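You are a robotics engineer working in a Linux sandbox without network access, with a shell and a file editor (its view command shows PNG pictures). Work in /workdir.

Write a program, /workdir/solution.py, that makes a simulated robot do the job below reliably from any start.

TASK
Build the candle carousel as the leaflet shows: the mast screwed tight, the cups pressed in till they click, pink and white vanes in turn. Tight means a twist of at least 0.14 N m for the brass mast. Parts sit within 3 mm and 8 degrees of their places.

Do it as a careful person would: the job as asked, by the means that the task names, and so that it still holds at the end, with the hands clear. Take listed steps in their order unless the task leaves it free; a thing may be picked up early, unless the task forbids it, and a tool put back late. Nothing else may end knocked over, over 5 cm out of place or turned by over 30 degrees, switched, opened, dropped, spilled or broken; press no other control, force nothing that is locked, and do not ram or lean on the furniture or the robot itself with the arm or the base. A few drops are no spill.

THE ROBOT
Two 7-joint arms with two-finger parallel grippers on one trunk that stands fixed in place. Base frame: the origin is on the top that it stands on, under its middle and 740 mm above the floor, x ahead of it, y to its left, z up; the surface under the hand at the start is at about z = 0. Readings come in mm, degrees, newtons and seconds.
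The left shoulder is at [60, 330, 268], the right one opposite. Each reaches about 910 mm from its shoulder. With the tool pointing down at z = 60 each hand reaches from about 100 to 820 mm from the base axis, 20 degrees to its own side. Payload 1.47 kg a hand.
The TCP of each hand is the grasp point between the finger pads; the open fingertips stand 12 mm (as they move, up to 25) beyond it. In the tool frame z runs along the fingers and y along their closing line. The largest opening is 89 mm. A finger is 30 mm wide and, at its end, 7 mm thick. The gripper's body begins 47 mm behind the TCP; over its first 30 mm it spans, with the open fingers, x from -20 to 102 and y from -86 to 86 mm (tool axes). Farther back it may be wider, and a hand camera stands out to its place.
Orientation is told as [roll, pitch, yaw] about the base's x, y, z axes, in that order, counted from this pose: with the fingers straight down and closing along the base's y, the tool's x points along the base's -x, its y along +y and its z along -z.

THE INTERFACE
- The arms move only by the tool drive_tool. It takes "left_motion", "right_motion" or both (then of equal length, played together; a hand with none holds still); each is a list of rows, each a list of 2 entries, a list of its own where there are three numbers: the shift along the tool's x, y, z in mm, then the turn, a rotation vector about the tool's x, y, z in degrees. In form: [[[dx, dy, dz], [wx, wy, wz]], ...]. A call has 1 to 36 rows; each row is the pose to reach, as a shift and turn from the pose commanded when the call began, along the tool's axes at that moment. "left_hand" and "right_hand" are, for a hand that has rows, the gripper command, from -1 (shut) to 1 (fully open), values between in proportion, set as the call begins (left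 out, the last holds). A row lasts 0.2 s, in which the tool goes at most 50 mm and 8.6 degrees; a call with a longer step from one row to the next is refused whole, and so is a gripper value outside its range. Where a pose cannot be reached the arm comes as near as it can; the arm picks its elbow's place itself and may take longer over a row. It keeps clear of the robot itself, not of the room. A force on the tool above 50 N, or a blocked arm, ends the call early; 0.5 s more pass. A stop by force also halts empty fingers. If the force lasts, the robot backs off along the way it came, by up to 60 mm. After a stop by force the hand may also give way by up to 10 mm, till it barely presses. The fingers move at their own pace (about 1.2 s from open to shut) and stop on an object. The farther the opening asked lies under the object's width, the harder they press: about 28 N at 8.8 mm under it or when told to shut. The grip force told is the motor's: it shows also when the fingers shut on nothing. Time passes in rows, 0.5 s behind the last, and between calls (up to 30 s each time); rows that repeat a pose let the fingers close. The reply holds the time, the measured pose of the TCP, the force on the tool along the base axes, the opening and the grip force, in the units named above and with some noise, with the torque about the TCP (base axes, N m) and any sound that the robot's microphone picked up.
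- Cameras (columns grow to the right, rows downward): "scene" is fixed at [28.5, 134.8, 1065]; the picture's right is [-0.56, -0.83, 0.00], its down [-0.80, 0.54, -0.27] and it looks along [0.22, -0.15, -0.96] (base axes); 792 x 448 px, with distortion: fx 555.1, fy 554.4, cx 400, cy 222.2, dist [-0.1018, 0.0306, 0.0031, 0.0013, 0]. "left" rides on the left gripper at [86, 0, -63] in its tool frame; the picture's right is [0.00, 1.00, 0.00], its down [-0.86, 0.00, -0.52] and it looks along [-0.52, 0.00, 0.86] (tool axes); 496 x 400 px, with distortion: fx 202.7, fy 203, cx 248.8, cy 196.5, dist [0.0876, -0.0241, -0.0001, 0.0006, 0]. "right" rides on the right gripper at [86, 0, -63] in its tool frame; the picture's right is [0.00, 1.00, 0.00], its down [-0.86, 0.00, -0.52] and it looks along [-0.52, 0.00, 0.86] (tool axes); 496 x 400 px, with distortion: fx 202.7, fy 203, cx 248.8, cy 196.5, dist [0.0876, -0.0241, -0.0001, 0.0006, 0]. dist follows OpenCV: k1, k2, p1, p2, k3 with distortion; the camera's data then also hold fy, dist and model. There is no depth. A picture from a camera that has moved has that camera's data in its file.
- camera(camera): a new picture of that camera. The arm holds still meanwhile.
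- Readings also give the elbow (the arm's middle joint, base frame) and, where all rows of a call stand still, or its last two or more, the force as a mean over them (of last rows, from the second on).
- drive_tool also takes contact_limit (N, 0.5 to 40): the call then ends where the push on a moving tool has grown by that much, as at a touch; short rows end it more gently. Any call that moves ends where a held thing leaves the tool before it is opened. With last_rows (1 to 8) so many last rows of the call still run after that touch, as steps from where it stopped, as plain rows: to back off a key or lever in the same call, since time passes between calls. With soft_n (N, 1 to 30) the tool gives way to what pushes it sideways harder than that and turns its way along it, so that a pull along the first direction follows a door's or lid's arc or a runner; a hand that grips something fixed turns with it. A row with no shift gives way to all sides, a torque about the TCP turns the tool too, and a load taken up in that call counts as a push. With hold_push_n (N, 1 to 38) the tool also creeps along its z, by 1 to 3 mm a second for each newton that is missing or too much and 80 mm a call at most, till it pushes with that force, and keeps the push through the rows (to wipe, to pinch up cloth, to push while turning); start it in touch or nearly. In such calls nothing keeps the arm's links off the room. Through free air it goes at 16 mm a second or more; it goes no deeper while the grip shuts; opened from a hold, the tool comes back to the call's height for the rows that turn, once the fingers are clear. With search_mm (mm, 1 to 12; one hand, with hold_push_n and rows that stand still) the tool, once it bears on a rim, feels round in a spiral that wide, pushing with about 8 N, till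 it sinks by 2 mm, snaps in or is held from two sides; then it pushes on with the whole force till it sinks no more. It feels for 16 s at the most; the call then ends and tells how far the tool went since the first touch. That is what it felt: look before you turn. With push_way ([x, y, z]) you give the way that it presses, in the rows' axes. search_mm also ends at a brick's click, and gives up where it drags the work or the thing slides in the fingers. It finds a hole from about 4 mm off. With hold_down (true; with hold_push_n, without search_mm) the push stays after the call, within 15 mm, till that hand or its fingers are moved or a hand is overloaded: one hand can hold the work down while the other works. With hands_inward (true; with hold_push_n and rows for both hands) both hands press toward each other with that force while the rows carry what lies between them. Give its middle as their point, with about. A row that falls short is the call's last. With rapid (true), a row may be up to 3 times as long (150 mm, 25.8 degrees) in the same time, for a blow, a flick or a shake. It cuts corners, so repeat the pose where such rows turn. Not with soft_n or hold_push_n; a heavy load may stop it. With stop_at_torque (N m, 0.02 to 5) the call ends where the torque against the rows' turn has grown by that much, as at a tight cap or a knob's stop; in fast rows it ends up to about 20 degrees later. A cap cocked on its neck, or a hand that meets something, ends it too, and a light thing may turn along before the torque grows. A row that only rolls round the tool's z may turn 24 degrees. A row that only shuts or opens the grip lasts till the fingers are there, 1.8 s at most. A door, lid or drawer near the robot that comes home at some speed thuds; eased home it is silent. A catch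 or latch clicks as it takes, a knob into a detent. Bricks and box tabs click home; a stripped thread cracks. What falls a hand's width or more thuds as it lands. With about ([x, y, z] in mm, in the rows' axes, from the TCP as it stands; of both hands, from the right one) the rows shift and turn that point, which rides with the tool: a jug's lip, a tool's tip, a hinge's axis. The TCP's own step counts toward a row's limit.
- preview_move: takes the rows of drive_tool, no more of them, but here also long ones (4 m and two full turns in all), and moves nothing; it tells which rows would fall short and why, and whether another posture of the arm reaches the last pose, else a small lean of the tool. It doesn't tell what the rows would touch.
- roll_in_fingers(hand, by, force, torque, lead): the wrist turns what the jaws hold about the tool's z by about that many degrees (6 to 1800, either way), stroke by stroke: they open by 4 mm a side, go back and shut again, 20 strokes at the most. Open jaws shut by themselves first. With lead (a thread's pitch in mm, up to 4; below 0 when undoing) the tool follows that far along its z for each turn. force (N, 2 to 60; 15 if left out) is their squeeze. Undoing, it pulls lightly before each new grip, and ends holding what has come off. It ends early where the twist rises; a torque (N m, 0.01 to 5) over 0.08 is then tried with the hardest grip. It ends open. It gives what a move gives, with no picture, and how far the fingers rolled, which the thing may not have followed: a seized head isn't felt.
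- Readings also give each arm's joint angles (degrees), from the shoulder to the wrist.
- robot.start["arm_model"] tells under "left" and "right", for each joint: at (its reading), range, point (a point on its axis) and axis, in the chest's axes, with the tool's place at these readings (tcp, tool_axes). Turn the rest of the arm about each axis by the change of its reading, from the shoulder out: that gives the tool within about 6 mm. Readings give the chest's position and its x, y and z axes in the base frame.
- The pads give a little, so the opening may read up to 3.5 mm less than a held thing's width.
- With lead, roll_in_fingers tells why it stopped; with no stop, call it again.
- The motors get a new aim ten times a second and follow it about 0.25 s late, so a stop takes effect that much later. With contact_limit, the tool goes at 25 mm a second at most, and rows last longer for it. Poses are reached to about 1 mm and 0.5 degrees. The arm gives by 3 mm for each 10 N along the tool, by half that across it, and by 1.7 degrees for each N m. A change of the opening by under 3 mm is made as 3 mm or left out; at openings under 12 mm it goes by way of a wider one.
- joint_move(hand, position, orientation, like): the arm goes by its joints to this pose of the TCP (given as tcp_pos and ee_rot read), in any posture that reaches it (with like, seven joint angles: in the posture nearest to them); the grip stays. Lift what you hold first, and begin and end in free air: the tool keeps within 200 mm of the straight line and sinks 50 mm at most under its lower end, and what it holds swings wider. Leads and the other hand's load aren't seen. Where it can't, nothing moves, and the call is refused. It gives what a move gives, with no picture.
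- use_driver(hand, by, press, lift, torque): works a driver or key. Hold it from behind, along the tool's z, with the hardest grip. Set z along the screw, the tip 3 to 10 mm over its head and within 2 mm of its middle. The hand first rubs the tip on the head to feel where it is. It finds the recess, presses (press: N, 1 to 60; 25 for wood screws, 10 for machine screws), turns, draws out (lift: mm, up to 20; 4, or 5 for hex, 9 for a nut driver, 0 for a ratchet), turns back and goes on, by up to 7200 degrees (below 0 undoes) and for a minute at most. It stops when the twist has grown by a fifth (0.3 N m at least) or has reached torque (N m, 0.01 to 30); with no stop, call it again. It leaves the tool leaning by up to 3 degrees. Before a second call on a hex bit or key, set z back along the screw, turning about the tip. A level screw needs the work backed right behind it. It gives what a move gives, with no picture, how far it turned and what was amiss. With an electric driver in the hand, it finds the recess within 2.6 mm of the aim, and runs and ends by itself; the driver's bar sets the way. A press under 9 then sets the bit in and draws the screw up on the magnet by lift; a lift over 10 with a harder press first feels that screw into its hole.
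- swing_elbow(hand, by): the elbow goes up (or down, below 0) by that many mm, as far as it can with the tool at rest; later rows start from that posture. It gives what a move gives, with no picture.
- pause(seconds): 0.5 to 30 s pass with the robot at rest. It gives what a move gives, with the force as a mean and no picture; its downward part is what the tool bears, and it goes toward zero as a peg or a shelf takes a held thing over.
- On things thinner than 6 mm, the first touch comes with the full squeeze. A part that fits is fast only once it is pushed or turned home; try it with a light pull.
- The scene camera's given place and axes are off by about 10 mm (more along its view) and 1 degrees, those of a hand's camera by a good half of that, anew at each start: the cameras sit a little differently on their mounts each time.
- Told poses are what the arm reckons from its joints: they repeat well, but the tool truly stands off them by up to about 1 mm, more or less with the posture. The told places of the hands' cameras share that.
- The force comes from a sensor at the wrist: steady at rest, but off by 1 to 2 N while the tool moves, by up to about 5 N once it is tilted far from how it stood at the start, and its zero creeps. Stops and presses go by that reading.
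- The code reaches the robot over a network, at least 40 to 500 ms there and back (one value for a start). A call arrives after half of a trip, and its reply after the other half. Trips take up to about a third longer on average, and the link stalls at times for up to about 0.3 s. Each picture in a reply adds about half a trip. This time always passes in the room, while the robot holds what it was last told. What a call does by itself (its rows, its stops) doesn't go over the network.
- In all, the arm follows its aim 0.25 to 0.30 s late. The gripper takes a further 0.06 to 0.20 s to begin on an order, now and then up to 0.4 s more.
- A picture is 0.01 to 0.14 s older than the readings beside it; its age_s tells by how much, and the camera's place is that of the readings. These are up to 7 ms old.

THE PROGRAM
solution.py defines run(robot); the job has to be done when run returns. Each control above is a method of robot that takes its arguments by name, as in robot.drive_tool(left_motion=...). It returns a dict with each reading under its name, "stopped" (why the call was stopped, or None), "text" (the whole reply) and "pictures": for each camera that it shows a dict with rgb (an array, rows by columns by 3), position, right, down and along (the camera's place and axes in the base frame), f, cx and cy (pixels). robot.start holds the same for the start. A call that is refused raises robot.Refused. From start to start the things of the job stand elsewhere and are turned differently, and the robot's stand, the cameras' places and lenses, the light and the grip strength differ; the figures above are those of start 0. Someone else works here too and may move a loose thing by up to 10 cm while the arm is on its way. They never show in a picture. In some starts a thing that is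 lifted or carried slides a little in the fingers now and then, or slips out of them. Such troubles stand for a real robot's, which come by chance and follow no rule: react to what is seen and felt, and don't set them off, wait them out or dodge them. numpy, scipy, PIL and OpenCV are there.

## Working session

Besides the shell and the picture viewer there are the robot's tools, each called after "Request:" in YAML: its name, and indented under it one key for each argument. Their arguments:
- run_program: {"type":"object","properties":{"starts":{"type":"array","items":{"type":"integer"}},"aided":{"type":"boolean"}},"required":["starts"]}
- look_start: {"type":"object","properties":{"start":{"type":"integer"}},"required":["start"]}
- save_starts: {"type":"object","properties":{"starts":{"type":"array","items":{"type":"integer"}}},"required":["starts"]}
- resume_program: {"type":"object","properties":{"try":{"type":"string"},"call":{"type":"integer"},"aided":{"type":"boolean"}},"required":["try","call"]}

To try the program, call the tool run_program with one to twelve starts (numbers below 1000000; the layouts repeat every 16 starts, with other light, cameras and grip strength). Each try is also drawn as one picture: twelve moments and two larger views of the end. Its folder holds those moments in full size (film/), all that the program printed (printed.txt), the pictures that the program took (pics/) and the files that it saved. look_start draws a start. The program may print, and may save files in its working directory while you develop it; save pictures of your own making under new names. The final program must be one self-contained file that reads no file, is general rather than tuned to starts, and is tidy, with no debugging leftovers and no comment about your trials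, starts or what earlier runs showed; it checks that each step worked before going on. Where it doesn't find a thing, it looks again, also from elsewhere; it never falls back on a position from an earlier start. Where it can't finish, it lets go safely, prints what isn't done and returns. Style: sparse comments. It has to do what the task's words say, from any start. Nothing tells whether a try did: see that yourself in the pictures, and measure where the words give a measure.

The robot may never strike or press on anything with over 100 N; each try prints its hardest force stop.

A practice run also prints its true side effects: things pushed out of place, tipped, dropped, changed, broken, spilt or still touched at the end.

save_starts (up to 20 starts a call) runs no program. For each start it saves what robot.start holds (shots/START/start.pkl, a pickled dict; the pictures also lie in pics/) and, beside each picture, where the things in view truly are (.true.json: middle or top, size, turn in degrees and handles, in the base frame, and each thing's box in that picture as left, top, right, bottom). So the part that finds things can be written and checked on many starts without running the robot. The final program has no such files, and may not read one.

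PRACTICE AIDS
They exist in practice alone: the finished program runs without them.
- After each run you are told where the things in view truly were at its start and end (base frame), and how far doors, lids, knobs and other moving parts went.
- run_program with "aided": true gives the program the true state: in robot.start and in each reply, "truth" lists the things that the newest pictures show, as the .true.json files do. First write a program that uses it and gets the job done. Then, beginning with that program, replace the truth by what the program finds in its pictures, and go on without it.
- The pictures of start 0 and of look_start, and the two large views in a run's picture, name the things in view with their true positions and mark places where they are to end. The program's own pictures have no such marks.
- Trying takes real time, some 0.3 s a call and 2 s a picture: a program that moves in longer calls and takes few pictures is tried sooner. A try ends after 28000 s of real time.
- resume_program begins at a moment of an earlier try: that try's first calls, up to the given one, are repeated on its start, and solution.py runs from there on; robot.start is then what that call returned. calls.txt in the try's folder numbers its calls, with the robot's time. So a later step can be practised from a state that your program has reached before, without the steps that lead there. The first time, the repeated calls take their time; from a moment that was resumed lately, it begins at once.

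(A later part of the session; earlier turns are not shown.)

View /workdir/v/a.png

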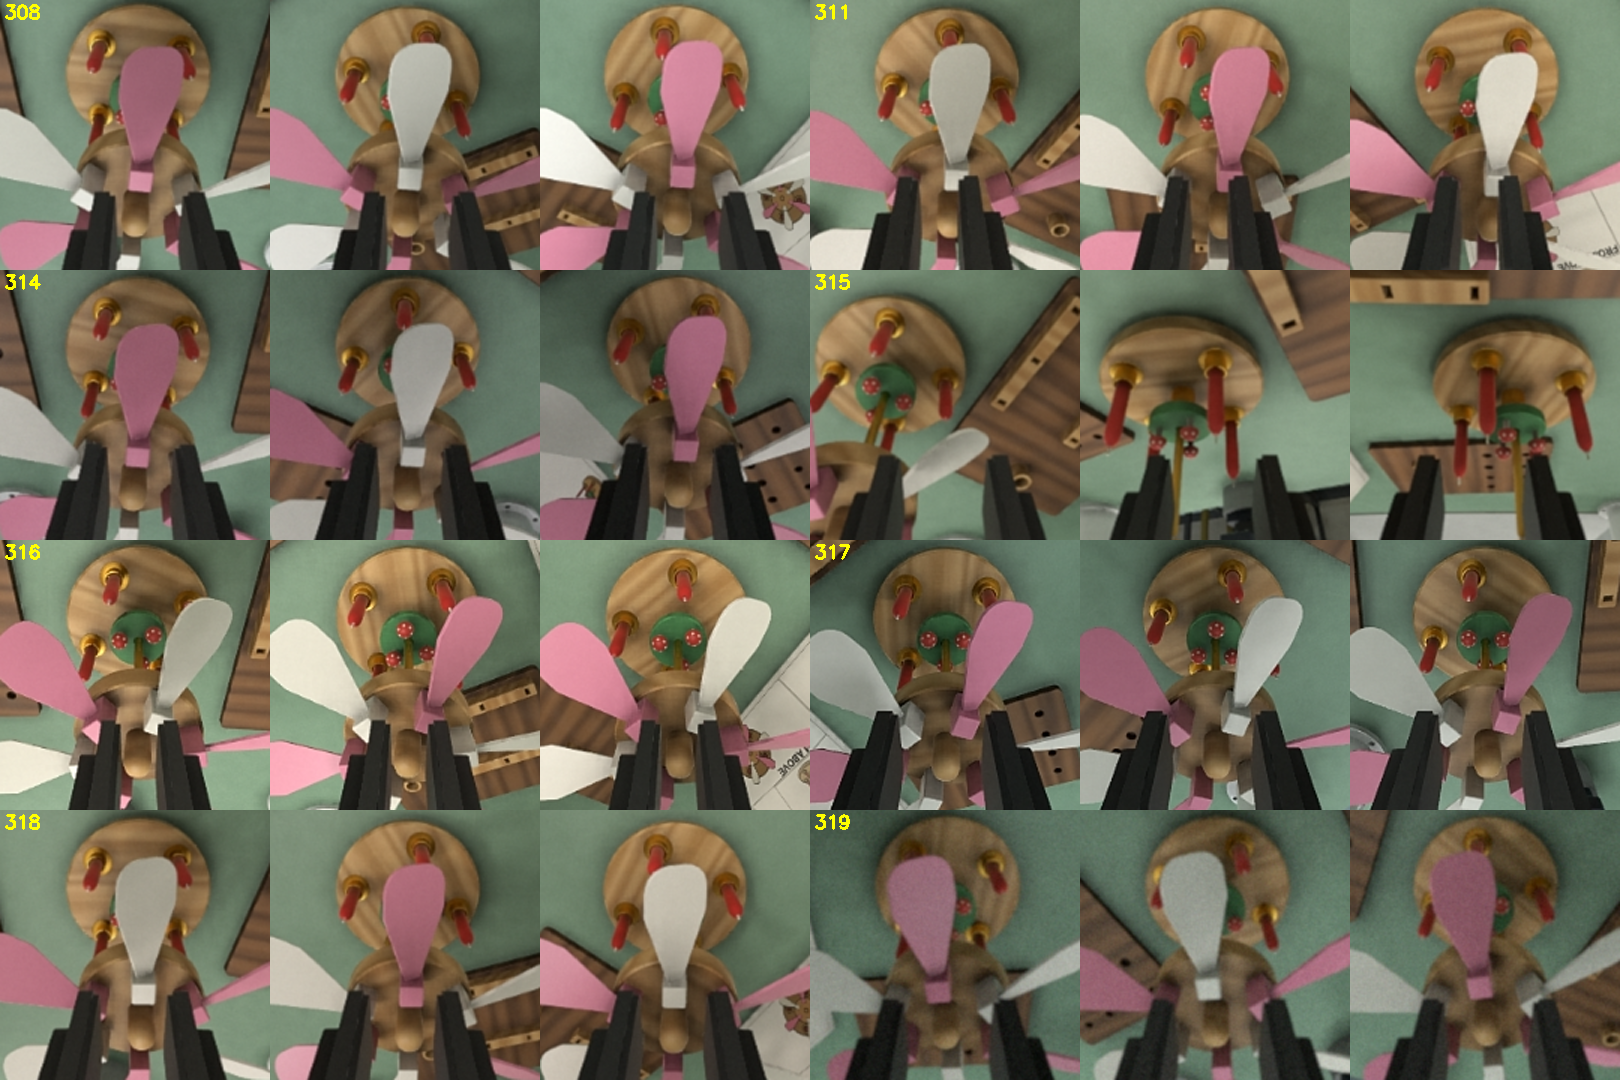

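```bash
cd /workdir && head -5 runs/075_start314/calls.txt; for d in runs/075_start*; do echo $d $(grep -ci click $d/calls.txt) $(grep -ci thud $d/calls.txt) $(grep -c roll_in $d/calls.txt); done; grep -n "roll_in" runs/075_start314/calls.txt | cut -c1-300; sed -n 555,670p src/70_build.py
```

```text
1 1.6 s drive_tool
2 3.2 s drive_tool
3 7.1 s drive_tool
4 11.0 s drive_tool
5 14.2 s drive_tool
runs/075_start308 0 0 2
runs/075_start311 0 0 2
runs/075_start314 0 0 2
runs/075_start315 0 0 2
runs/075_start316 0 0 2
runs/075_start317 0 0 2
runs/075_start318 0 0 2
runs/075_start319 0 0 2
161:161 385.1 s roll_in_fingers
162:162 432.5 s roll_in_fingers
            if abs(arm.gap - 24) > 3:
                raise Trouble("the fingers did not close on the foot of the mast")
            down = -arm.tool[2, :3]
            arm.press(10)
            reply = arm.drive([[[0, 0, 0], (down * a).tolist()] for a in range(1, 31)], hold_push_n=10, push_way=down.tolist(),
                              about=centre.tolist(), stop_at_torque=0.22)
            arm.ease()
            arm.set_gap(40)
            tight = "torque grew" in (reply["stopped"] or "")
            if tight:
                break
        arm.withdraw(75, 15)
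        return arm, tight

    def tighten(self):
        mast = self.only("mast")
        if self.rolled < THREAD:
            arm, _ = self.reach_mast([g.T for g in grasps("mast") if g.final and g.width == SHAFT], 24)
            self.run_down(arm)
            arm.withdraw(60, 10)
        arm, tight = self.twist()
        self.rolled = 0
        if not tight:
            raise Trouble("the mast is not tight yet")
        if self.refit(mast, self.check(arm, mast)).T[2, 3] > mast.T[2, 3] + 2.4:
            raise Trouble("the mast is not down on the base")
        self.tight = True

    # ---- the whole job

    def make_room(self):
        """Carries off a vane that no hand would get at once the carousel stands."""
        self.chores -= 1
        site = Solid(SITE, self.only("base").T)
        hemmed = (t for t in self.room.loose(*VANES) if self.on_top(t) and self.plan(t).hemmed_in(site))
        arm = self.laden_arm() or self.take_any(hemmed, 0)
        if arm:
            self.lay_down(arm)
        else:
            self.chores = 0

    def mount(self, *kinds):
        arm = self.laden_arm() or self.fetch(kinds)
        for _ in range(3 * (arm.grasp.span == arm.grasp.width)):
            plan = self.plan(arm.held)
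            choice = arm.grasp.final and plan.put(arm, arm.grip, arm.grasp.width, -2.5)
            if choice:
                self.put(arm, choice)
                self.shun, self.strokes, self.latest = [], [], plan.thing.kind
                return
            present = copy.copy(arm.grasp)
            present.T, present.final = arm.grip, False
            second = plan.onward(arm, present)[1]
            if second is None:
                break
            arm = self.pass_over(arm, plan, second)
        kind = arm.held.kind
        self.lay_down(arm)
        raise Trouble(f"the {kind} has to be taken afresh")

    def mounted(self, kind):
        return sum(t.host is not None for t in self.room.of_kind(kind))

    def steps_left(self):
        """The leaflet's steps that are still to do, in their order."""
        steps = [(f"mount a {kind}", functools.partial(self.mount, kind))
                 for kind in ORDER for _ in range(COUNTS[kind] - self.mounted(kind))]
        if not self.tight:
            steps.insert(1 - self.mounted("mast"), ("tighten the mast", self.tighten))
        steps += [(f"mount a {kind}", functools.partial(self.mount, *VANES))
                  for kind in VANES for _ in range(COUNTS[kind] - self.mounted(kind))]
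        steps += [("look the carousel over", self.review)] * (not self.reviewed)
        return [("make room round the base", self.make_room)] * (self.chores > 0) + steps

    def step(self):
        if self.room.stale and not self.laden_arm():
            self.survey()
        if self.steps_left():
            self.steps_left()[0][1]()

    def recover(self, let_go):
        """Gets the hands away from the work, and lays a load down if told to."""
        for arm in sorted(self.arms, key=lambda arm: arm.held is not None):
            with contextlib.suppress(Trouble):
                arm.get_clear()
                if arm.held and let_go:
                    self.lay_down(arm)
        self.room.stale |= let_go

    def rise(self):
        for arm in self.arms:
            arm.move(raised(arm.tool, 380))

    def build(self):
        self.rise()
        setbacks = collections.Counter()
        while self.steps_left() and max(setbacks.values(), default=0) < PATIENCE:
            stage = len(self.steps_left())
            try:
                self.step()
            except Trouble as trouble:
                print(f"Setback: {trouble}.")
                setbacks[stage] += 1
                self.recover(let_go=setbacks[stage] % 3 == 0)
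        self.recover(let_go=True)
        for arm in self.arms:
            with contextlib.suppress(Trouble):
                if arm.held:
                    self.set_down(arm)
                arm.park()
        left = [name for name, _ in self.steps_left()]
        print("Not done: " + ", ".join(left) + "." if left else "The carousel is built.")


def run(robot):
    Builder(robot).build()
```

Request:
run_program:
  starts: [304,305,306,307,309,310,312,313]

```text
start 304: the program ran to its end; ended at 1924 s after 1000 calls; force stops 0; side effects: none; picture: runs/076_start304/film.png
truly, at the start (base frame, mm): carousel base middle [322.0, 78.0, 17.0], turned -104.0 degrees; toadstool deck middle [377.0, 364.0, 28.0], turned -92.0 degrees; red chime candle middle [276.0, 389.0, 39.0], turned -92.0 degrees; red chime candle middle [274.0, 349.0, 39.0], turned -92.0 degrees; red chime candle middle [273.0, 309.0, 39.0], turned -92.0 degrees; red chime candle middle [272.0, 269.0, 39.0], turned -92.0 degrees; rotor hub middle [229.0, -141.0, 46.0], turned -90.0 degrees; pink vane middle [429.0, -81.0, 31.0], turned -90.0 degrees; white vane middle [146.0, -131.0, 8.0], turned 101.0 degrees; pink vane middle [180.0, -35.0, 17.0], turned -72.0 degrees; white vane middle [263.0, -276.0, 15.0], turned -69.0 degrees; pink vane middle [317.0, -192.0, 24.0], turned 138.0 degrees; white vane middle [485.0, -201.0, 8.0], turned -138.0 degrees; brass mast middle [380.0, 276.0, 92.0], turned -92.0 degrees; brass candle cup middle [100.0, 198.0, 13.0], turned -85.0 degrees; brass candle cup middle [142.0, 436.0, 13.0], turned 97.0 degrees
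truly, at the end (base frame, mm): carousel base middle [322.0, 80.0, 17.0], turned -119.0 degrees; toadstool deck middle [322.0, 80.0, 68.0], turned -163.0 degrees; red chime candle middle [305.0, 136.0, 62.0], turned 14.0 degrees; red chime candle middle [266.0, 63.0, 62.0], turned 133.0 degrees; red chime candle middle [377.0, 96.0, 62.0], turned 6.0 degrees; red chime candle middle [338.0, 24.0, 62.0], turned -173.0 degrees; rotor hub middle [321.0, 80.0, 192.0], turned 165.0 degrees; pink vane middle [380.0, 64.0, 204.0], turned -15.0 degrees; white vane middle [364.0, 122.0, 204.0], turned 45.0 degrees; pink vane middle [278.0, 37.0, 202.0], turned -135.0 degrees; white vane middle [337.0, 21.0, 203.0], turned -75.0 degrees; pink vane middle [306.0, 138.0, 204.0], turned 105.0 degrees; white vane middle [263.0, 95.0, 202.0], turned 165.0 degrees; brass mast middle [322.0, 80.0, 102.0], turned 66.0 degrees; brass candle cup middle [305.0, 135.0, 26.0], turned 62.0 degrees; brass candle cup middle [338.0, 24.0, 26.0], turned -43.0 degrees
The carousel is built.

start 305: the program ran to its end; ended at 2279 s after 1105 calls; force stops 0; side effects: none; picture: runs/076_start305/film.png
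truly, at the start (base frame, mm): carousel base middle [334.0, 61.0, 17.0], turned -88.0 degrees; toadstool deck middle [378.0, 305.0, 28.0], turned -90.0 degrees; red chime candle middle [275.0, 326.0, 39.0], turned -90.0 degrees; red chime candle middle [276.0, 286.0, 39.0], turned -90.0 degrees; red chime candle middle [276.0, 246.0, 39.0], turned -90.0 degrees; red chime candle middle [276.0, 206.0, 39.0], turned -90.0 degrees; rotor hub middle [89.0, -153.0, 34.0], turned 99.0 degrees; pink vane middle [351.0, -95.0, 19.0], turned 87.0 degrees; white vane middle [182.0, -63.0, 18.0], turned -75.0 degrees; pink vane middle [241.0, -229.0, 24.0], turned 60.0 degrees; white vane middle [177.0, 37.0, 8.0], turned 11.0 degrees; pink vane middle [493.0, -254.0, 8.0], turned -130.0 degrees; white vane middle [327.0, -337.0, 11.0], turned -45.0 degrees; brass mast middle [384.0, 217.0, 92.0], turned -90.0 degrees; brass candle cup middle [219.0, 326.0, 16.0], turned -90.0 degrees; brass candle cup middle [453.0, 76.0, 13.0], turned -39.0 degrees
truly, at the end (base frame, mm): carousel base middle [333.0, 59.0, 17.0], turned -90.0 degrees; toadstool deck middle [333.0, 58.0, 68.0], turned -136.0 degrees; red chime candle middle [373.0, 18.0, 62.0], turned -107.0 degrees; red chime candle middle [292.0, 100.0, 62.0], turned 97.0 degrees; red chime candle middle [292.0, 18.0, 62.0], turned -138.0 degrees; red chime candle middle [373.0, 100.0, 62.0], turned 14.0 degrees; rotor hub middle [333.0, 59.0, 192.0], turned 64.0 degrees; pink vane middle [307.0, 4.0, 204.0], turned -116.0 degrees; white vane middle [360.0, 113.0, 202.0], turned 64.0 degrees; pink vane middle [300.0, 109.0, 204.0], turned 124.0 degrees; white vane middle [368.0, 9.0, 202.0], turned -56.0 degrees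; pink vane middle [394.0, 63.0, 201.0], turned 4.0 degrees; white vane middle [273.0, 55.0, 205.0], turned -176.0 degrees; brass mast middle [333.0, 59.0, 102.0], turned -77.0 degrees; brass candle cup middle [292.0, 100.0, 26.0], turned 107.0 degrees; brass candle cup middle [373.0, 18.0, 26.0], turned -88.0 degrees
Setback: the cup left the fingers.
Setback: the white vane left the fingers.
The carousel is built.

start 306: the program ran to its end; ended at 2610 s after 1225 calls; force stops 0; side effects: none; picture: runs/076_start306/film.png
truly, at the start (base frame, mm): carousel base middle [383.0, 442.0, 17.0], turned -9.0 degrees; toadstool deck middle [446.0, 754.0, 28.0], turned -87.0 degrees; red chime candle middle [343.0, 770.0, 39.0], turned -87.0 degrees; red chime candle middle [345.0, 730.0, 39.0], turned -87.0 degrees; red chime candle middle [347.0, 690.0, 39.0], turned -87.0 degrees; red chime candle middle [349.0, 650.0, 39.0], turned -87.0 degrees; rotor hub middle [195.0, 199.0, 34.0], turned 134.0 degrees; pink vane middle [199.0, 338.0, 8.0], turned -134.0 degrees; white vane middle [184.0, 534.0, 12.0], turned 162.0 degrees; pink vane middle [558.0, 117.0, 9.0], turned -123.0 degrees; white vane middle [407.0, 38.0, 15.0], turned -160.0 degrees; pink vane middle [520.0, 334.0, 8.0], turned 100.0 degrees; white vane middle [532.0, 83.0, 21.0], turned -55.0 degrees; brass mast middle [457.0, 666.0, 92.0], turned -87.0 degrees; brass candle cup middle [88.0, 635.0, 13.0], turned -96.0 degrees; brass candle cup middle [124.0, 479.0, 13.0], turned 172.0 degrees
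truly, at the end (base frame, mm): carousel base middle [383.0, 446.0, 17.0], turned -62.0 degrees; toadstool deck middle [383.0, 446.0, 68.0], turned -163.0 degrees; red chime candle middle [328.0, 463.0, 62.0], turned 101.0 degrees; red chime candle middle [367.0, 391.0, 62.0], turned -46.0 degrees; red chime candle middle [400.0, 502.0, 62.0], turned 128.0 degrees; rotor hub middle [383.0, 445.0, 192.0], turned -160.0 degrees; pink vane middle [326.0, 424.0, 202.0], turned -160.0 degrees; white vane middle [440.0, 465.0, 204.0], turned 20.0 degrees; pink vane middle [394.0, 505.0, 205.0], turned 80.0 degrees; white vane middle [371.0, 386.0, 201.0], turned -104.0 degrees; pink vane middle [429.0, 406.0, 202.0], turned -40.0 degrees; white vane middle [337.0, 484.0, 204.0], turned 140.0 degrees; brass candle cup middle [367.0, 391.0, 26.0], turned 13.0 degrees; brass candle cup middle [328.0, 463.0, 26.0], turned -17.0 degrees; brass candle cup middle [400.0, 502.0, 26.0], turned -59.0 degrees; cup board middle [382.0, 712.0, 11.0], turned -87.0 degrees
Setback: the pink vane has to be taken afresh.
Setback: the pink vane has to be taken afresh.
Setback: the pink vane left the fingers.
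The carousel is built.

start 307: the program ran to its end; ended at 2020 s after 1050 calls; force stops 0; side effects: none; picture: runs/076_start307/film.png
truly, at the start (base frame, mm): carousel base middle [413.0, 22.0, 17.0], turned -175.0 degrees; toadstool deck middle [436.0, 292.0, 28.0], turned -92.0 degrees; red chime candle middle [335.0, 317.0, 39.0], turned -92.0 degrees; red chime candle middle [334.0, 277.0, 39.0], turned -92.0 degrees; red chime candle middle [333.0, 237.0, 39.0], turned -92.0 degrees; red chime candle middle [331.0, 197.0, 39.0], turned -92.0 degrees; rotor hub middle [553.0, -287.0, 34.0], turned 104.0 degrees; pink vane middle [416.0, -275.0, 24.0], turned -169.0 degrees; white vane middle [598.0, -212.0, 8.0], turned -21.0 degrees; pink vane middle [244.0, -320.0, 16.0], turned -134.0 degrees; white vane middle [213.0, -95.0, 12.0], turned -144.0 degrees; pink vane middle [331.0, -201.0, 20.0], turned 52.0 degrees; white vane middle [333.0, -344.0, 8.0], turned -128.0 degrees; brass mast middle [440.0, 204.0, 92.0], turned -92.0 degrees; brass candle cup middle [291.0, 405.0, 13.0], turned 56.0 degrees; brass candle cup middle [225.0, -6.0, 13.0], turned -47.0 degrees
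truly, at the end (base frame, mm): carousel base middle [413.0, 23.0, 17.0], turned -177.0 degrees; toadstool deck middle [414.0, 23.0, 68.0], turned -86.0 degrees; red chime candle middle [457.0, -16.0, 62.0], turned 146.0 degrees; red chime candle middle [452.0, 67.0, 62.0], turned -109.0 degrees; red chime candle middle [370.0, 62.0, 62.0], turned 45.0 degrees; red chime candle middle [375.0, -20.0, 62.0], turned 172.0 degrees; rotor hub middle [414.0, 23.0, 192.0], turned 155.0 degrees; pink vane middle [418.0, -38.0, 202.0], turned -87.0 degrees; white vane middle [410.0, 83.0, 205.0], turned 95.0 degrees; pink vane middle [360.0, 49.0, 205.0], turned 155.0 degrees; white vane middle [365.0, -12.0, 204.0], turned -146.0 degrees; pink vane middle [464.0, 57.0, 202.0], turned 35.0 degrees; white vane middle [469.0, -4.0, 201.0], turned -26.0 degrees; brass mast middle [413.0, 23.0, 102.0], turned 144.0 degrees; brass candle cup middle [452.0, 67.0, 26.0], turned -109.0 degrees; brass candle cup middle [370.0, 62.0, 26.0], turned 63.0 degrees
Setback: the deck has been moved.
The carousel is built.

start 309: the program ran to its end; ended at 1683 s after 929 calls; force stops 0; side effects: none; picture: runs/076_start309/film.png
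truly, at the start (base frame, mm): carousel base middle [357.0, 45.0, 17.0], turned -90.0 degrees; toadstool deck middle [452.0, 319.0, 28.0], turned -91.0 degrees; red chime candle middle [350.0, 342.0, 39.0], turned -91.0 degrees; red chime candle middle [350.0, 302.0, 39.0], turned -91.0 degrees; red chime candle middle [350.0, 262.0, 39.0], turned -91.0 degrees; red chime candle middle [349.0, 222.0, 39.0], turned -91.0 degrees; rotor hub middle [300.0, -313.0, 46.0], turned 96.0 degrees; pink vane middle [498.0, -173.0, 31.0], turned -93.0 degrees; white vane middle [313.0, -103.0, 14.0], turned 166.0 degrees; pink vane middle [528.0, -379.0, 12.0], turned -72.0 degrees; white vane middle [152.0, -158.0, 8.0], turned -162.0 degrees; pink vane middle [506.0, -37.0, 8.0], turned 38.0 degrees; white vane middle [578.0, -304.0, 8.0], turned 17.0 degrees; brass mast middle [457.0, 231.0, 92.0], turned -91.0 degrees; brass candle cup middle [209.0, 105.0, 13.0], turned -72.0 degrees; brass candle cup middle [224.0, -59.0, 13.0], turned 83.0 degrees
truly, at the end (base frame, mm): carousel base middle [357.0, 44.0, 17.0], turned -90.0 degrees; toadstool deck middle [358.0, 44.0, 68.0], turned -164.0 degrees; red chime candle middle [398.0, 3.0, 62.0], turned 135.0 degrees; red chime candle middle [398.0, 85.0, 62.0], turned 171.0 degrees; red chime candle middle [316.0, 3.0, 62.0], turned 13.0 degrees; red chime candle middle [316.0, 86.0, 62.0], turned -123.0 degrees; rotor hub middle [356.0, 45.0, 192.0], turned -125.0 degrees; pink vane middle [390.0, 95.0, 204.0], turned 55.0 degrees; white vane middle [330.0, 100.0, 202.0], turned 115.0 degrees; pink vane middle [296.0, 48.0, 201.0], turned 178.0 degrees; white vane middle [321.0, -5.0, 202.0], turned -125.0 degrees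; pink vane middle [381.0, -10.0, 205.0], turned -65.0 degrees; white vane middle [416.0, 40.0, 205.0], turned -5.0 degrees; brass mast middle [357.0, 44.0, 102.0], turned -120.0 degrees; brass candle cup middle [398.0, 3.0, 26.0], turned 44.0 degrees; brass candle cup middle [316.0, 3.0, 26.0], turned 153.0 degrees
The carousel is built.

start 310: the program ran to its end; ended at 2400 s after 1256 calls; force stops 0; side effects: none; picture: runs/076_start310/film.png
truly, at the start (base frame, mm): carousel base middle [362.0, 33.0, 17.0], turned -87.0 degrees; toadstool deck middle [444.0, 311.0, 28.0], turned -89.0 degrees; red chime candle middle [342.0, 331.0, 39.0], turned -89.0 degrees; red chime candle middle [343.0, 291.0, 39.0], turned -89.0 degrees; red chime candle middle [344.0, 251.0, 39.0], turned -89.0 degrees; red chime candle middle [344.0, 211.0, 39.0], turned -89.0 degrees; rotor hub middle [199.0, -251.0, 34.0], turned -175.0 degrees; pink vane middle [326.0, -202.0, 24.0], turned -136.0 degrees; white vane middle [483.0, -320.0, 14.0], turned -56.0 degrees; pink vane middle [241.0, -6.0, 8.0], turned 82.0 degrees; white vane middle [205.0, -128.0, 14.0], turned 161.0 degrees; pink vane middle [312.0, -355.0, 18.0], turned -17.0 degrees; white vane middle [501.0, -19.0, 8.0], turned 79.0 degrees; brass mast middle [452.0, 223.0, 92.0], turned -89.0 degrees; brass candle cup middle [248.0, 432.0, 13.0], turned 147.0 degrees; brass candle cup middle [182.0, 89.0, 13.0], turned 166.0 degrees
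truly, at the end (base frame, mm): carousel base middle [360.0, 34.0, 17.0], turned -116.0 degrees; toadstool deck middle [360.0, 35.0, 68.0], turned -163.0 degrees; red chime candle middle [415.0, 53.0, 62.0], turned 5.0 degrees; red chime candle middle [378.0, -20.0, 62.0], turned -122.0 degrees; red chime candle middle [304.0, 16.0, 62.0], turned 6.0 degrees; red chime candle middle [341.0, 90.0, 62.0], turned -79.0 degrees; rotor hub middle [359.0, 35.0, 192.0], turned -162.0 degrees; pink vane middle [372.0, 94.0, 202.0], turned 77.0 degrees; white vane middle [314.0, 76.0, 201.0], turned 138.0 degrees; pink vane middle [301.0, 16.0, 202.0], turned -162.0 degrees; white vane middle [416.0, 54.0, 205.0], turned 18.0 degrees; pink vane middle [402.0, -6.0, 206.0], turned -44.0 degrees; white vane middle [346.0, -24.0, 204.0], turned -102.0 degrees; brass mast middle [360.0, 34.0, 102.0], turned -162.0 degrees; brass candle cup middle [415.0, 53.0, 26.0], turned 172.0 degrees; brass candle cup middle [341.0, 89.0, 26.0], turned 5.0 degrees
Setback: the left arm fell short.
Setback: the cup does not click.
Setback: the cup does not click.
Setback: the cup does not click.
The carousel is built.

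start 312: the program ran to its end; ended at 1852 s after 985 calls; force stops 0; side effects: none; picture: runs/076_start312/film.png
truly, at the start (base frame, mm): carousel base middle [380.0, 212.0, 17.0], turned -104.0 degrees; toadstool deck middle [420.0, 502.0, 28.0], turned -89.0 degrees; red chime candle middle [318.0, 521.0, 39.0], turned -89.0 degrees; red chime candle middle [319.0, 481.0, 39.0], turned -89.0 degrees; red chime candle middle [320.0, 441.0, 39.0], turned -89.0 degrees; red chime candle middle [321.0, 401.0, 39.0], turned -89.0 degrees; rotor hub middle [168.0, -57.0, 34.0], turned -48.0 degrees; pink vane middle [522.0, -120.0, 12.0], turned -55.0 degrees; white vane middle [397.0, -13.0, 24.0], turned -98.0 degrees; pink vane middle [317.0, 127.0, 12.0], turned 13.0 degrees; white vane middle [212.0, 51.0, 17.0], turned -62.0 degrees; pink vane middle [319.0, -93.0, 24.0], turned 123.0 degrees; white vane middle [596.0, -8.0, 8.0], turned -34.0 degrees; brass mast middle [428.0, 414.0, 92.0], turned -89.0 degrees; brass candle cup middle [192.0, 279.0, 13.0], turned -85.0 degrees; brass candle cup middle [177.0, 462.0, 13.0], turned -155.0 degrees
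truly, at the end (base frame, mm): carousel base middle [385.0, 212.0, 17.0], turned -132.0 degrees; toadstool deck middle [385.0, 212.0, 68.0], turned -177.0 degrees; red chime candle middle [327.0, 209.0, 62.0], turned -63.0 degrees; red chime candle middle [383.0, 270.0, 62.0], turned -142.0 degrees; red chime candle middle [388.0, 153.0, 62.0], turned 25.0 degrees; red chime candle middle [443.0, 214.0, 62.0], turned -178.0 degrees; rotor hub middle [385.0, 211.0, 192.0], turned 3.0 degrees; pink vane middle [325.0, 208.0, 204.0], turned -179.0 degrees; white vane middle [352.0, 261.0, 205.0], turned 123.0 degrees; pink vane middle [419.0, 160.0, 201.0], turned -57.0 degrees; white vane middle [358.0, 157.0, 202.0], turned -117.0 degrees; pink vane middle [413.0, 264.0, 204.0], turned 63.0 degrees; white vane middle [446.0, 214.0, 202.0], turned 4.0 degrees; brass candle cup middle [388.0, 154.0, 26.0], turned -148.0 degrees; brass candle cup middle [382.0, 269.0, 26.0], turned -120.0 degrees; brass candle cup middle [327.0, 209.0, 26.0], turned 163.0 degrees
Setback: the left arm fell short.
The carousel is built.

start 313: the program ran to its end; ended at 1318 s after 529 calls; force stops 0; side effects: none; picture: runs/076_start313/film.png
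truly, at the start (base frame, mm): carousel base middle [359.0, 253.0, 17.0], turned -84.0 degrees; toadstool deck middle [176.0, 459.0, 16.0], turned 48.0 degrees; red chime candle middle [351.0, 566.0, 39.0], turned -92.0 degrees; red chime candle middle [350.0, 526.0, 39.0], turned -92.0 degrees; red chime candle middle [349.0, 486.0, 39.0], turned -92.0 degrees; red chime candle middle [348.0, 446.0, 39.0], turned -92.0 degrees; rotor hub middle [127.0, 37.0, 46.0], turned 60.0 degrees; pink vane middle [583.0, -83.0, 8.0], turned -63.0 degrees; white vane middle [282.0, -115.0, 12.0], turned 156.0 degrees; pink vane middle [178.0, -90.0, 24.0], turned 160.0 degrees; white vane middle [191.0, 228.0, 12.0], turned -111.0 degrees; pink vane middle [277.0, -42.0, 24.0], turned 179.0 degrees; white vane middle [433.0, -110.0, 12.0], turned -111.0 degrees; brass mast middle [456.0, 453.0, 92.0], turned -92.0 degrees; brass candle cup middle [203.0, 368.0, 13.0], turned -64.0 degrees; brass candle cup middle [174.0, 619.0, 13.0], turned -93.0 degrees
truly, at the end (base frame, mm): carousel base middle [356.0, 256.0, 17.0], turned -105.0 degrees; toadstool deck middle [472.0, -8.0, 16.0], turned 180.0 degrees; red chime candle middle [348.0, 446.0, 39.0], turned -92.0 degrees; rotor hub middle [127.0, 37.0, 46.0], turned 60.0 degrees; pink vane middle [583.0, -83.0, 8.0], turned -63.0 degrees; white vane middle [282.0, -115.0, 12.0], turned 156.0 degrees; pink vane middle [178.0, -90.0, 24.0], turned 160.0 degrees; white vane middle [191.0, 228.0, 12.0], turned -111.0 degrees; pink vane middle [277.0, -42.0, 24.0], turned 179.0 degrees; white vane middle [433.0, -110.0, 12.0], turned -111.0 degrees; brass mast middle [356.0, 256.0, 102.0], turned -163.0 degrees; brass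 candle cup middle [174.0, 619.0, 13.0], turned -93.0 degrees; brass candle cup middle [501.0, 198.0, 13.0], turned -166.0 degrees; cup board middle [386.0, 505.0, 11.0], turned -92.0 degrees
Setback: the deck has to be taken afresh.
Setback: the deck has been moved.
Setback: the deck has to be taken afresh.
Setback: the deck has to be taken afresh.
Setback: the carousel is not where it was.
Setback: the carousel is not where it was.
Setback: the deck has to be taken afresh.
Not done: mount a deck, mount a cup, mount a cup, mount a cup, mount a cup, mount a candle, mount a candle, mount a candle, mount a candle, mount a hub, mount a pink vane, mount a pink vane, mount a pink vane, mount a white vane, mount a white vane, mount a white vane, look the carousel over.
```

```bash
cd /workdir && cat runs/076_start313/printed.txt && ls runs/076_start313 && ls runs/076_start313/pics | wc -l && cat pics.py && cat tr.sh
```

```text
Setback: the deck has to be taken afresh.
Setback: the deck has been moved.
Setback: the deck has to be taken afresh.
Setback: the deck has to be taken afresh.
Setback: the carousel is not where it was.
Setback: the carousel is not where it was.
Setback: the deck has to be taken afresh.
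Not done: mount a deck, mount a cup, mount a cup, mount a cup, mount a cup, mount a candle, mount a candle, mount a candle, mount a candle, mount a hub, mount a pink vane, mount a pink vane, mount a pink vane, mount a white vane, mount a white vane, mount a white vane, look the carousel over.
calls.txt
film
film.png
pics
printed.txt
solution.py
230
import cv2,glob,json,sys,numpy as np
d=glob.glob('runs/'+sys.argv[1]+'*')[0]; a,b=int(sys.argv[2]),int(sys.argv[3]); w=int(sys.argv[4]) if len(sys.argv)>4 else 200
fs=sorted(glob.glob(d+'/pics/*.png'),key=lambda f:int(f.split('/')[-1].split('_')[0])); t=[]
for f in fs:
    k=int(f.split('/')[-1].split('_')[0])
    if a<=k<=b and 'scene' not in f:
        c=cv2.resize(cv2.imread(f)[100:330,128:368],(w,w*23//24),interpolation=cv2.INTER_AREA); cv2.putText(c,f"{k}{f.split('_')[-1][0]}",(4,18),0,0.5,(0,255,255),2); t.append(c)
n=1600//w
while len(t)%n: t.append(t[0]*0)
cv2.imwrite('v/a.png',np.vstack([np.hstack(t[i:i+n]) for i in range(0,len(t),n)]))
#!/bin/bash
# ./tr.sh RUN s|a|e from to [width] : s = summary, e = events only, a = all calls (between call numbers)
f=$(ls -d runs/$1*| head -1)/trace.txt
awk -v a=${3:-0} -v b=${4:-99999} '/^# /{n=$2} n>=a&&n<=b{ if ($0 ~ /^# /) print; else print n": "$0}' $f | 
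case $2 in
 s) grep -v "^#" | grep -v "best_pick\|>> recover\|found";;
 e) grep "TROUBLE\|>> take\|>> pass\|>> lay\|>> survey\|False\|Trace\|Error\|found" | sed -E 's/@\[[^]]*\]//; s/ q\[.*//; s/grasp\(//; s/ z\[.*\]\)//';;
 a) grep -v " cam \|best_pick" | sed -E 's/ drive / /; s/\((left|right) hand\)//; s/TOUCH.*/TOUCH/';;
esac | sed -E 's/  +/ /g; s/\[ /[/g; s/ \]/]/g' | cut -c1-${5:-150}
```

View /workdir/runs/076_start313/film.png

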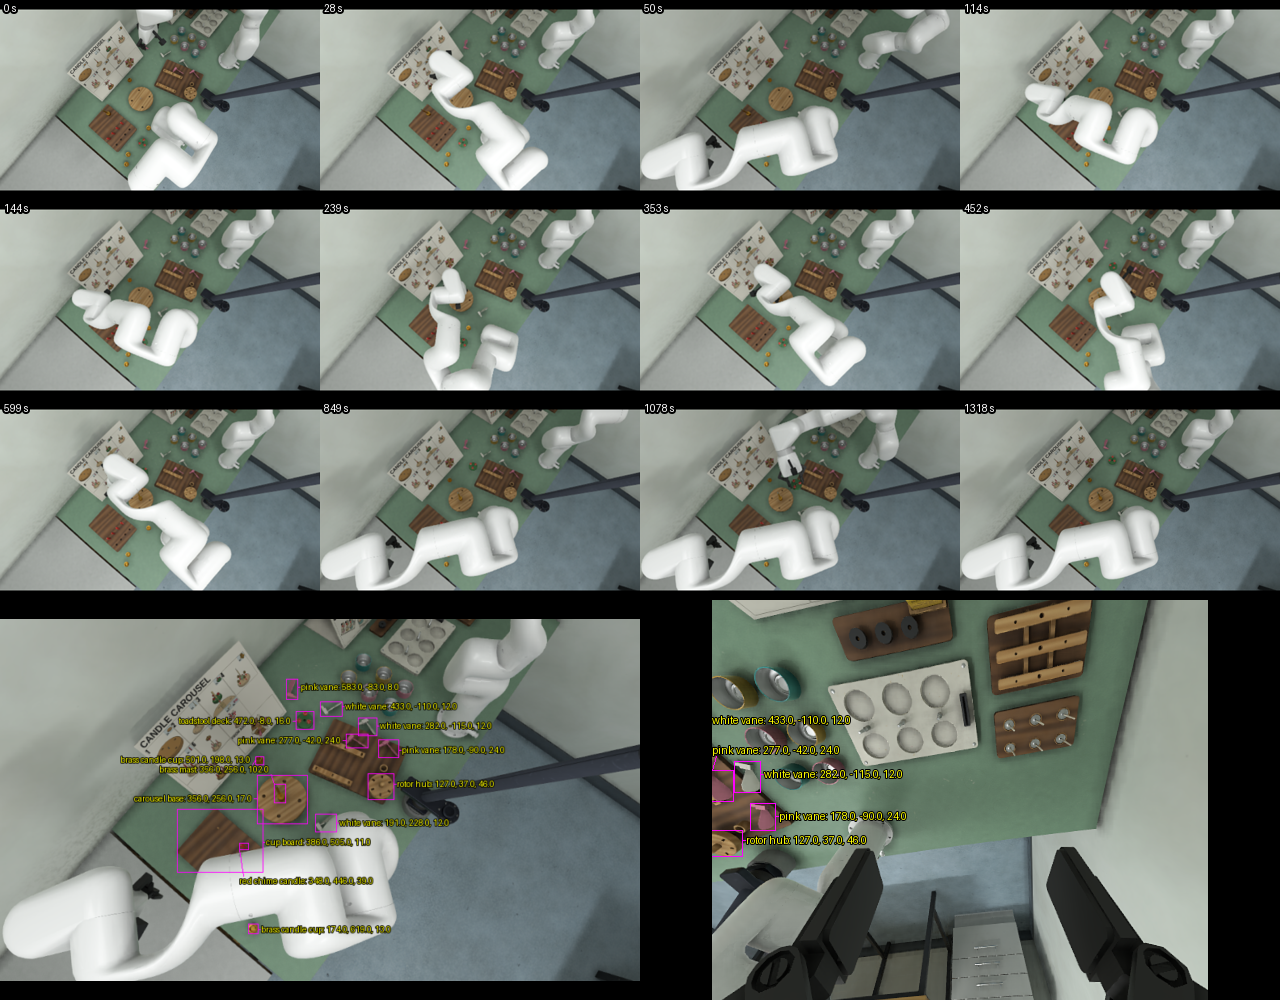

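```bash
cd /workdir && sed -n 1,330p src/70_build.py
```

```text
# ---------------------------------------------------------------- building

OFFSETS = np.stack(np.meshgrid(*[np.arange(-6, 6.1, 0.25)] * 2, [0.0], indexing="ij"), -1)[:, :, 0]
PATIENCE = 7
ORDER = ("mast", "deck", "cup", "candle", "hub")
THREAD = 1150  # the mast turns by more than this on its way down
SITE = Shape([turned([(75, 0), (75, 230)])])  # the room that the carousel takes up


def in_place(kind, off):
    """Whether a part that is this far off its seat counts as seated."""
    turn = apart(off, pose())[1] if kind in VANES else angle_between(off[:3, 2], EZ)
    return norm(off[:2, 3]) < 4 and abs(off[2, 3]) < (4 if kind in ("deck", "hub") else 6) and turn < 12


class Builder:
    """Works through the leaflet; after a setback it looks afresh and goes on from what it sees."""

    def __init__(self, robot):
        self.link, self.room = Link(robot), Room()
        self.arms = [Arm(self.link, self.room, hand) for hand in HANDS]
        self.arms[0].partner, self.arms[1].partner = self.arms[::-1]
        self.surveys, self.rolled, self.shun, self.strokes, self.latest = 0, 0, [], [], None
        self.chores, self.tight, self.reviewed = 4, False, False

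    # ---- knowing where things are

    def only(self, kind):
        things = self.room.of_kind(kind)
        if not things:
            self.room.stale = True
            raise Trouble(f"the {kind} is not found")
        return things[0]

    def nearest_arm(self, point):
        return min(self.arms, key=lambda arm: abs(norm((point - arm.chain.shoulder)[:2]) - 330))

    def survey(self):
        """Looks over the whole table and finds all that is not yet mounted."""
        room, views = self.room, []
        for arm in self.arms:
            arm.partner.park()
            arm.ready(OPEN)
            for T in arm.lookouts(self.surveys):
                with contextlib.suppress(Trouble):
                    arm.travel(arm.roomy(T, [OPEN]))
                    views.append(arm.look())
        if not self.surveys:
            self.calibrate(views)
        room.things = [t for t in room.things if t.host or t.kind == "base"]
        self.follow(views, 2000)
        if self.surveys and room.of_kind("base"):
            self.adopt(views)
        doubtful = []
        for kind, count in COUNTS.items():
            missing = count - len(room.of_kind(kind))
            found = find(kind, views, room.things, missing) if missing else []
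            sure = [t for t in found[:missing] if t.quality > SURE + 0.08]
            room.things += sure
            doubtful += found[len(sure):][:3 * (missing - len(sure))]
        self.surveys += 1
        posts = [np.zeros(3)] + [arm.chain.shoulder for arm in self.arms]
        room.map_clutter(views, posts)
        for guess in doubtful:
            if len(room.of_kind(guess.kind)) < COUNTS[guess.kind] and not guess.shape.flat:
                close = self.nearest_arm(guess.centre).inspect(guess.centre, 3)
                thing = seek(guess.kind, close or views, guess.centre, room.things)
                if thing.quality > SURE and not any(thing.clashes(t) for t in room.things):
                    room.things.append(thing)
                    room.map_clutter(views, posts)
        room.stale = False

    def calibrate(self, views):
        """Finds how the cameras sit on the hands, from the base and the trays."""
        things = []
        for kind in FLAT:
            things += find(kind, views, things, 1)[:1]
        for reaches in ((9, 6, 4, 3), (4, 3, 2)):
            fit(things, views, STANDING, reaches=reaches, eyes=[arm.eye for arm in self.arms])
            things = [t for t in things if t.quality > SURE]

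    def adopt(self, views):
        """Counts a part as mounted if it is seen in a seat that was taken to be free; only its click tells of a cup."""
        for kind in ("mast", "deck", "candle", "hub") + VANES:
            for host, seat in self.seats(kind):
                turns = range(0, SHAPES[kind].period % 360 or 1, 15)
                tries = [Thing(kind, host.T @ seat @ pose(R=rot(EZ, turn))) for turn in turns]
                thing = max(tries, key=lambda t: self.sighting(t, views))
                if self.sighting(thing, views) > SURE - 0.08:
                    thing.host, thing.seat = host, inv(host.T) @ thing.T
                    self.room.things.append(thing)

    def refit(self, thing, views):
        seen = Thing(thing.kind, thing.T)
        settle(seen, best_views(views, thing.centre), [t for t in self.room.things if t is not thing])
        return seen

    def sighting(self, thing, views):
        """How well a part is seen where it is taken to sit; 0 if it is seen off that place."""
        seen = self.refit(thing, views)
        return seen.quality * in_place(thing.kind, inv(thing.T) @ seen.T)

    def presence(self, thing, views):
        """Above 0 if a part shows in its seat, below 0 if the seat shows without it."""
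        votes = [evidence(thing, [view], self.room.things) for view in views] + [0]
        return 1 if max(votes) > 0.35 or self.sighting(thing, views) > 0.25 else min(votes) + max(votes)

    def track(self, thing, views, within=0):
        """Finds a thing again, with all that it carries; tells whether it was found."""
        others, carried = [t for t in self.room.things if t is not thing], self.room.carried_by(thing)
        close, period = best_views(views, thing.centre) or views, thing.shape.period or 360
        marked = thing.kind in ("base", "hub") and sum(t.kind == "cup" for t in carried) < COUNTS["cup"]
        if thing.kind == "hub" and thing.host:
            tries = rotor_fits(thing, carried, [view.behind([t for t in others if t not in carried], thing) for view in close])
        else:
            fifths = (0, -1, 1, -2, 2) if marked else (0,)
            tries = [Thing(thing.kind, thing.T @ pose(R=rot(EZ, k * period / 5))) for k in fifths]
            for trial in tries:
                settle(trial, close, others, (9, 5, 3, 2), STANDING if thing.host else FREE)
        best = max(tries, key=lambda t: t.quality + 0.02 * (t is tries[0]))
        if best.quality < SURE + 0.1 * (not thing.shape.flat) and within:
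            found = find(thing.kind, views, [t for t in others if t.host is None], 1, thing.centre, within)
            best = max([best] + found, key=lambda t: t.quality)
        if best.quality < SURE - 0.1:
            return False
        close, moved = best_views(views, best.centre, 3), norm(best.centre - thing.centre) > 4
        if thing.kind == "base" and not marked and (within or moved):
            period = 5
        turns = sorted((best.T @ pose(R=rot(EZ, turn)) for turn in range(0, 360, period)), key=lambda T: apart(T, thing.T)[1])

        def doubt(T):
            parts = [Thing(t.kind, T @ inv(thing.T) @ t.T) for t in carried]
            around = parts + [t for t in others if t not in carried]
            shown = sum(evidence(t, close, around) for t in parts if t.kind not in ("mast", "deck", "hub"))
            return min(apart(T, thing.T)[1], 30) / (200 if moved else 50) - shown
        if thing.kind == "base" and not moved:
            turns = [T for T in turns if apart(T, thing.T)[1] < 46]
        self.room.move(thing, min(turns, key=doubt) if len(turns) > 1 else turns[0])
        thing.quality = best.quality
        return True

    def follow(self, views, within):
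        """Finds the base again, and the hub that turns freely on it."""
        for thing in self.room.of_kind("base") + [t for t in self.room.of_kind("hub") if t.host]:
            if views:
                self.track(thing, views, within * (thing.host is None))

    def study_grip(self, arm, view, way=-EZ):
        """Sees how far the load has slid along that way between the pads."""
        thing, closing = arm.held, arm.tool[:3, 1]
        axes = frame(way - closing * np.dot(closing, way) + 0.01 * arm.tool[:3, 2], closing)
        slide, swivel = (FIXED, 0.3, 4, FIXED, FIXED, FIXED), (1, 0.3, 3, FIXED, 5, FIXED)
        best = max(0.2, support(thing.in_hand(), [view]) - 0.03)
        stay, as_taken = [np.zeros(3)], (arm.tool @ inv(arm.grasp.T) - thing.T)[:3, 3]
        slid = [s * axes[:, 2] for s in (-6, 6, 12, 18, 24, 30)] + [as_taken]
        for starts, loose in ((stay, slide), (slid, slide), (stay * (thing.kind not in ("cup", "candle")), swivel)):
            trials = [thing.in_hand(start) for start in starts]
            for trial in trials:
                fit([trial], [view], loose, axes, reaches=(7, 4, 2.5, 2))
            for trial in sorted(trials, key=lambda t: t.quality)[-1:]:
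                if trial.quality > best:
                    thing.T, best = trial.T, trial.quality
            best = max(0.35, support(thing.in_hand(), [view]) + 0.12)
        arm.grip = inv(thing.T) @ arm.tool

    # ---- where things belong

    def seats(self, kind):
        """The free seats for a part of this kind: the thing that has each, and the pose in its frame."""
        if kind in VANES and not self.mounted("hub"):
            return []
        host = self.only("hub" if kind in VANES else "base")
        if kind in VANES:
            seats = [(host, pose(SLOT_RADIUS * heading(a) + HUB_FACE * EZ, rot(EZ, a))) for a in range(0, 360, 60)]
            for vane in self.room.carried_by(host):
                seats = [(h, s) for h, s in seats if round(apart(s, vane.seat)[1] / 60) % 2 == (vane.kind != kind)]
        elif kind == "candle":
            seats = [(cup, pose(CUP_FLOOR * EZ)) for cup in self.room.of_kind("cup") if cup.host]
        elif kind == "cup":
            seats = [(host, pose(HOLE_RADIUS * heading(a) + (BASE_TOP - CUP_STEM) * EZ)) for a in (0, 90, 180, 270)]
        else:
            seats = [(host, pose(EZ * (BASE_TOP + {"mast": 0, "deck": BOSS_TOP, "hub": MAST_TOP - HUB_BORE}[kind])))]
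        return [(h, s) for h, s in seats if not any(t.host is h and apart(s, t.seat)[0] < 5 for t in self.room.of_kind(kind))]

    def plan(self, thing):
        seats = self.seats(thing.kind)
        turns = [0] if thing.kind in VANES else range(0, 360, 15 if len(seats) == 1 else 30)
        return Plan(self.arms, thing, [levelled(h.T @ s) @ pose(R=rot(EZ, turn)) for h, s in seats for turn in turns])

    def on_top(self, thing):
        """Whether it can be lifted without another loose part."""
        others = [t for t in self.room.loose(*ROUND, *VANES) if t is not thing]
        pts = apply(thing.T, thing.shape.points)
        return all(clearance(others, pts + h * EZ, 5).min() > 0 for h in (6, 9, 12, 16, 20, 25, 30))

    # ---- taking

    def laden_arm(self):
        return next((arm for arm in self.arms if arm.held), None)

    def fetch(self, kinds):
        """Picks up a part of one of these kinds: the colours in turn, and first what the rotor would come to cover."""
        middle, kinds = self.only("base").centre, [k for k in kinds if self.mounted(k) < COUNTS[k]]
        things = self.room.loose(*kinds)
        things.sort(key=lambda t: (not self.on_top(t), t.kind == self.latest, norm((t.centre - middle)[:2])))
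        urgent = (t for t in things if t.kind in VANES and norm((t.centre - middle)[:2]) < 180 and self.plan(t).hemmed_in())
        arm = self.take_any(filter(self.on_top, urgent), 3) or self.take_any(things, 0) or self.take_any(things, 3)
        if not arm:
            self.room.stale = True
            raise Trouble(f"no {' or '.join(kinds)} is found where it can be taken")
        return arm

    def take_any(self, things, slides):
        """Picks up the first of these things that offers a grasp; gives the arm that holds it."""
        for thing in things:
            pick, views = self.prepare(thing, slides)
            if pick:
                self.shun.append((pick.arm, pick.grasp.family))
                self.take(thing, pick, views)
                return pick.arm
        return None

    def prepare(self, thing, slides):
        """Chooses a grasp from close views; a thing that offers none is slid into the open so many times at most."""
        def choose():
            plan = self.plan(thing)
            return plan.best_pick(self.shun) or slides and (plan.best_pinch(self.shun) or plan.best_slide(self.strokes[-4:]))
        choice = choose()
        if choice:
            views = self.close_views(choice.arm, thing)
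            self.confirm(thing, views, 25)
            for slid in range(slides + 1):
                choice = choose()
                if choice and choice.grasp:
                    return choice, views
                if not choice or slid == slides:
                    break
                views = self.slide(thing, choice)
        self.strokes = self.strokes[-4:][not choice:]
        return None, []

    def close_views(self, arm, thing):
        arm.ready(OPEN)
        return arm.inspect(thing.centre) or arm.partner.inspect(thing.centre)

    def slide(self, thing, choice):
        arm = choice.arm
        arm.partner.park()
        arm.ready(0)
        self.strokes.append(choice.goal)
        arm.travel(backed(shifted(choice.tool, 6 * EZ), 50), choice)
        self.room.stale = True
        if arm.move(shifted(choice.tool, 6 * EZ), 5, contact_limit=4) or not arm.shift(-20 * EZ, 1.5, contact_limit=2):
            raise Trouble(f"the fingertips did not touch down by the {thing.kind}")
        if choice.goal[2]:
            arm.shift(choice.goal * EZ, 2)
            arm.shift(choice.goal * [1, 1, 0], 2.5, contact_limit=8)
        else:
            way = arm.tool[:3, :3].T @ choice.goal
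            arm.drive([STILL] * 4 + [[(way * k / 25).tolist(), [0, 0, 0]] for k in range(1, 26)],
                      hold_push_n=2, push_way=(-arm.tool[2, :3]).tolist(), contact_limit=8)
        arm.shift(6 * EZ, 3)
        arm.withdraw(50, 10)
        thing.T = shifted(thing.T, choice.goal / 2)
        views = self.close_views(arm, thing)
        if not (views and self.track(thing, views, 90)):
            raise Trouble(f"the {thing.kind} is not found after sliding it")
        self.room.stale = False
        return views

    def confirm(self, thing, views, within=0):
        before = thing.centre
        if not (views and self.track(thing, views, within)) or norm(thing.centre - before) > 12:
            self.room.stale = True
            raise Trouble(f"the {thing.kind} is not where it was")

    def take(self, thing, pick, views):
        arm, grasp = pick.arm, pick.grasp
        arm.partner.park()
        arm.ready(grasp.opening)
        arm.travel(backed(pick.tool, 60), pick)
        view = arm.look()
        self.confirm(thing, [view] + views)
        if misfit(thing, [view.behind(self.room.things, thing)]) > 0.6:
            self.room.stale = True
            raise Trouble(f"the {thing.kind} has been moved")
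        goal = thing.T @ grasp.T
        self.room.stale = True
        arm.steer(backed(goal, 30), goal[:3, 2])
        if arm.move(goal, 5, contact_limit=4) and apart(arm.tool, goal)[0] > 3:
            raise Trouble(f"the fingers met something beside the {thing.kind}")
        self.close(arm, thing, grasp)
        if pick.goal.any():
            arm.shift(pick.goal + 2 * EZ, 3, contact_limit=6)
        arm.shift(25 * EZ, 5)
        arm.shift(45 * EZ, 15)
        self.room.stale = False
        self.study_grip(arm, arm.look())

    def close(self, arm, thing, grasp):
        """Shuts the fingers; the pads square the thing up and centre it."""
        arm.drive([STILL] * 3, 0)
        if not grasp.width - min(3.5, 0.6 * grasp.width) < arm.gap < grasp.span + 3:
            raise Trouble(f"the fingers did not close on the {thing.kind}")
        off = inv(thing.T @ grasp.T) @ arm.tool
        arm.held, arm.grasp = thing, grasp
        arm.grip = grasp.T @ pose(off[:3, 3] * [1, 0, 1], rot(EY, rotvec(off[:3, :3])[1]))
        thing.T = arm.tool @ inv(arm.grip)

    def pass_over(self, giver, plan, second):
        taker, thing = giver.partner, giver.held
        give, take = plan.meeting(giver, second)
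        taker.park()
        giver.travel(give.tool, give)
        self.study_grip(giver, giver.look())
        taker.set_gap(second.opening)
        taker.travel(backed(thing.T @ second.T, 110), take)
        taker.move(backed(thing.T @ second.T, 50), 20)
        seen = thing.in_hand()
        fit([seen], [giver.look(), taker.look()], reaches=(8, 5, 3, 2))
        if seen.quality > 0.3 and apart(seen.T, thing.T)[0] < 8:
            thing.T, giver.grip = seen.T, inv(seen.T) @ giver.tool
        goal = thing.T @ second.T
        taker.steer(backed(goal, 25), goal[:3, 2])
        if taker.move(goal, 5, contact_limit=4) and apart(taker.tool, goal)[0] > 3:
            raise Trouble("the hands touched")
        self.close(taker, thing, second)
        giver.held = None
```

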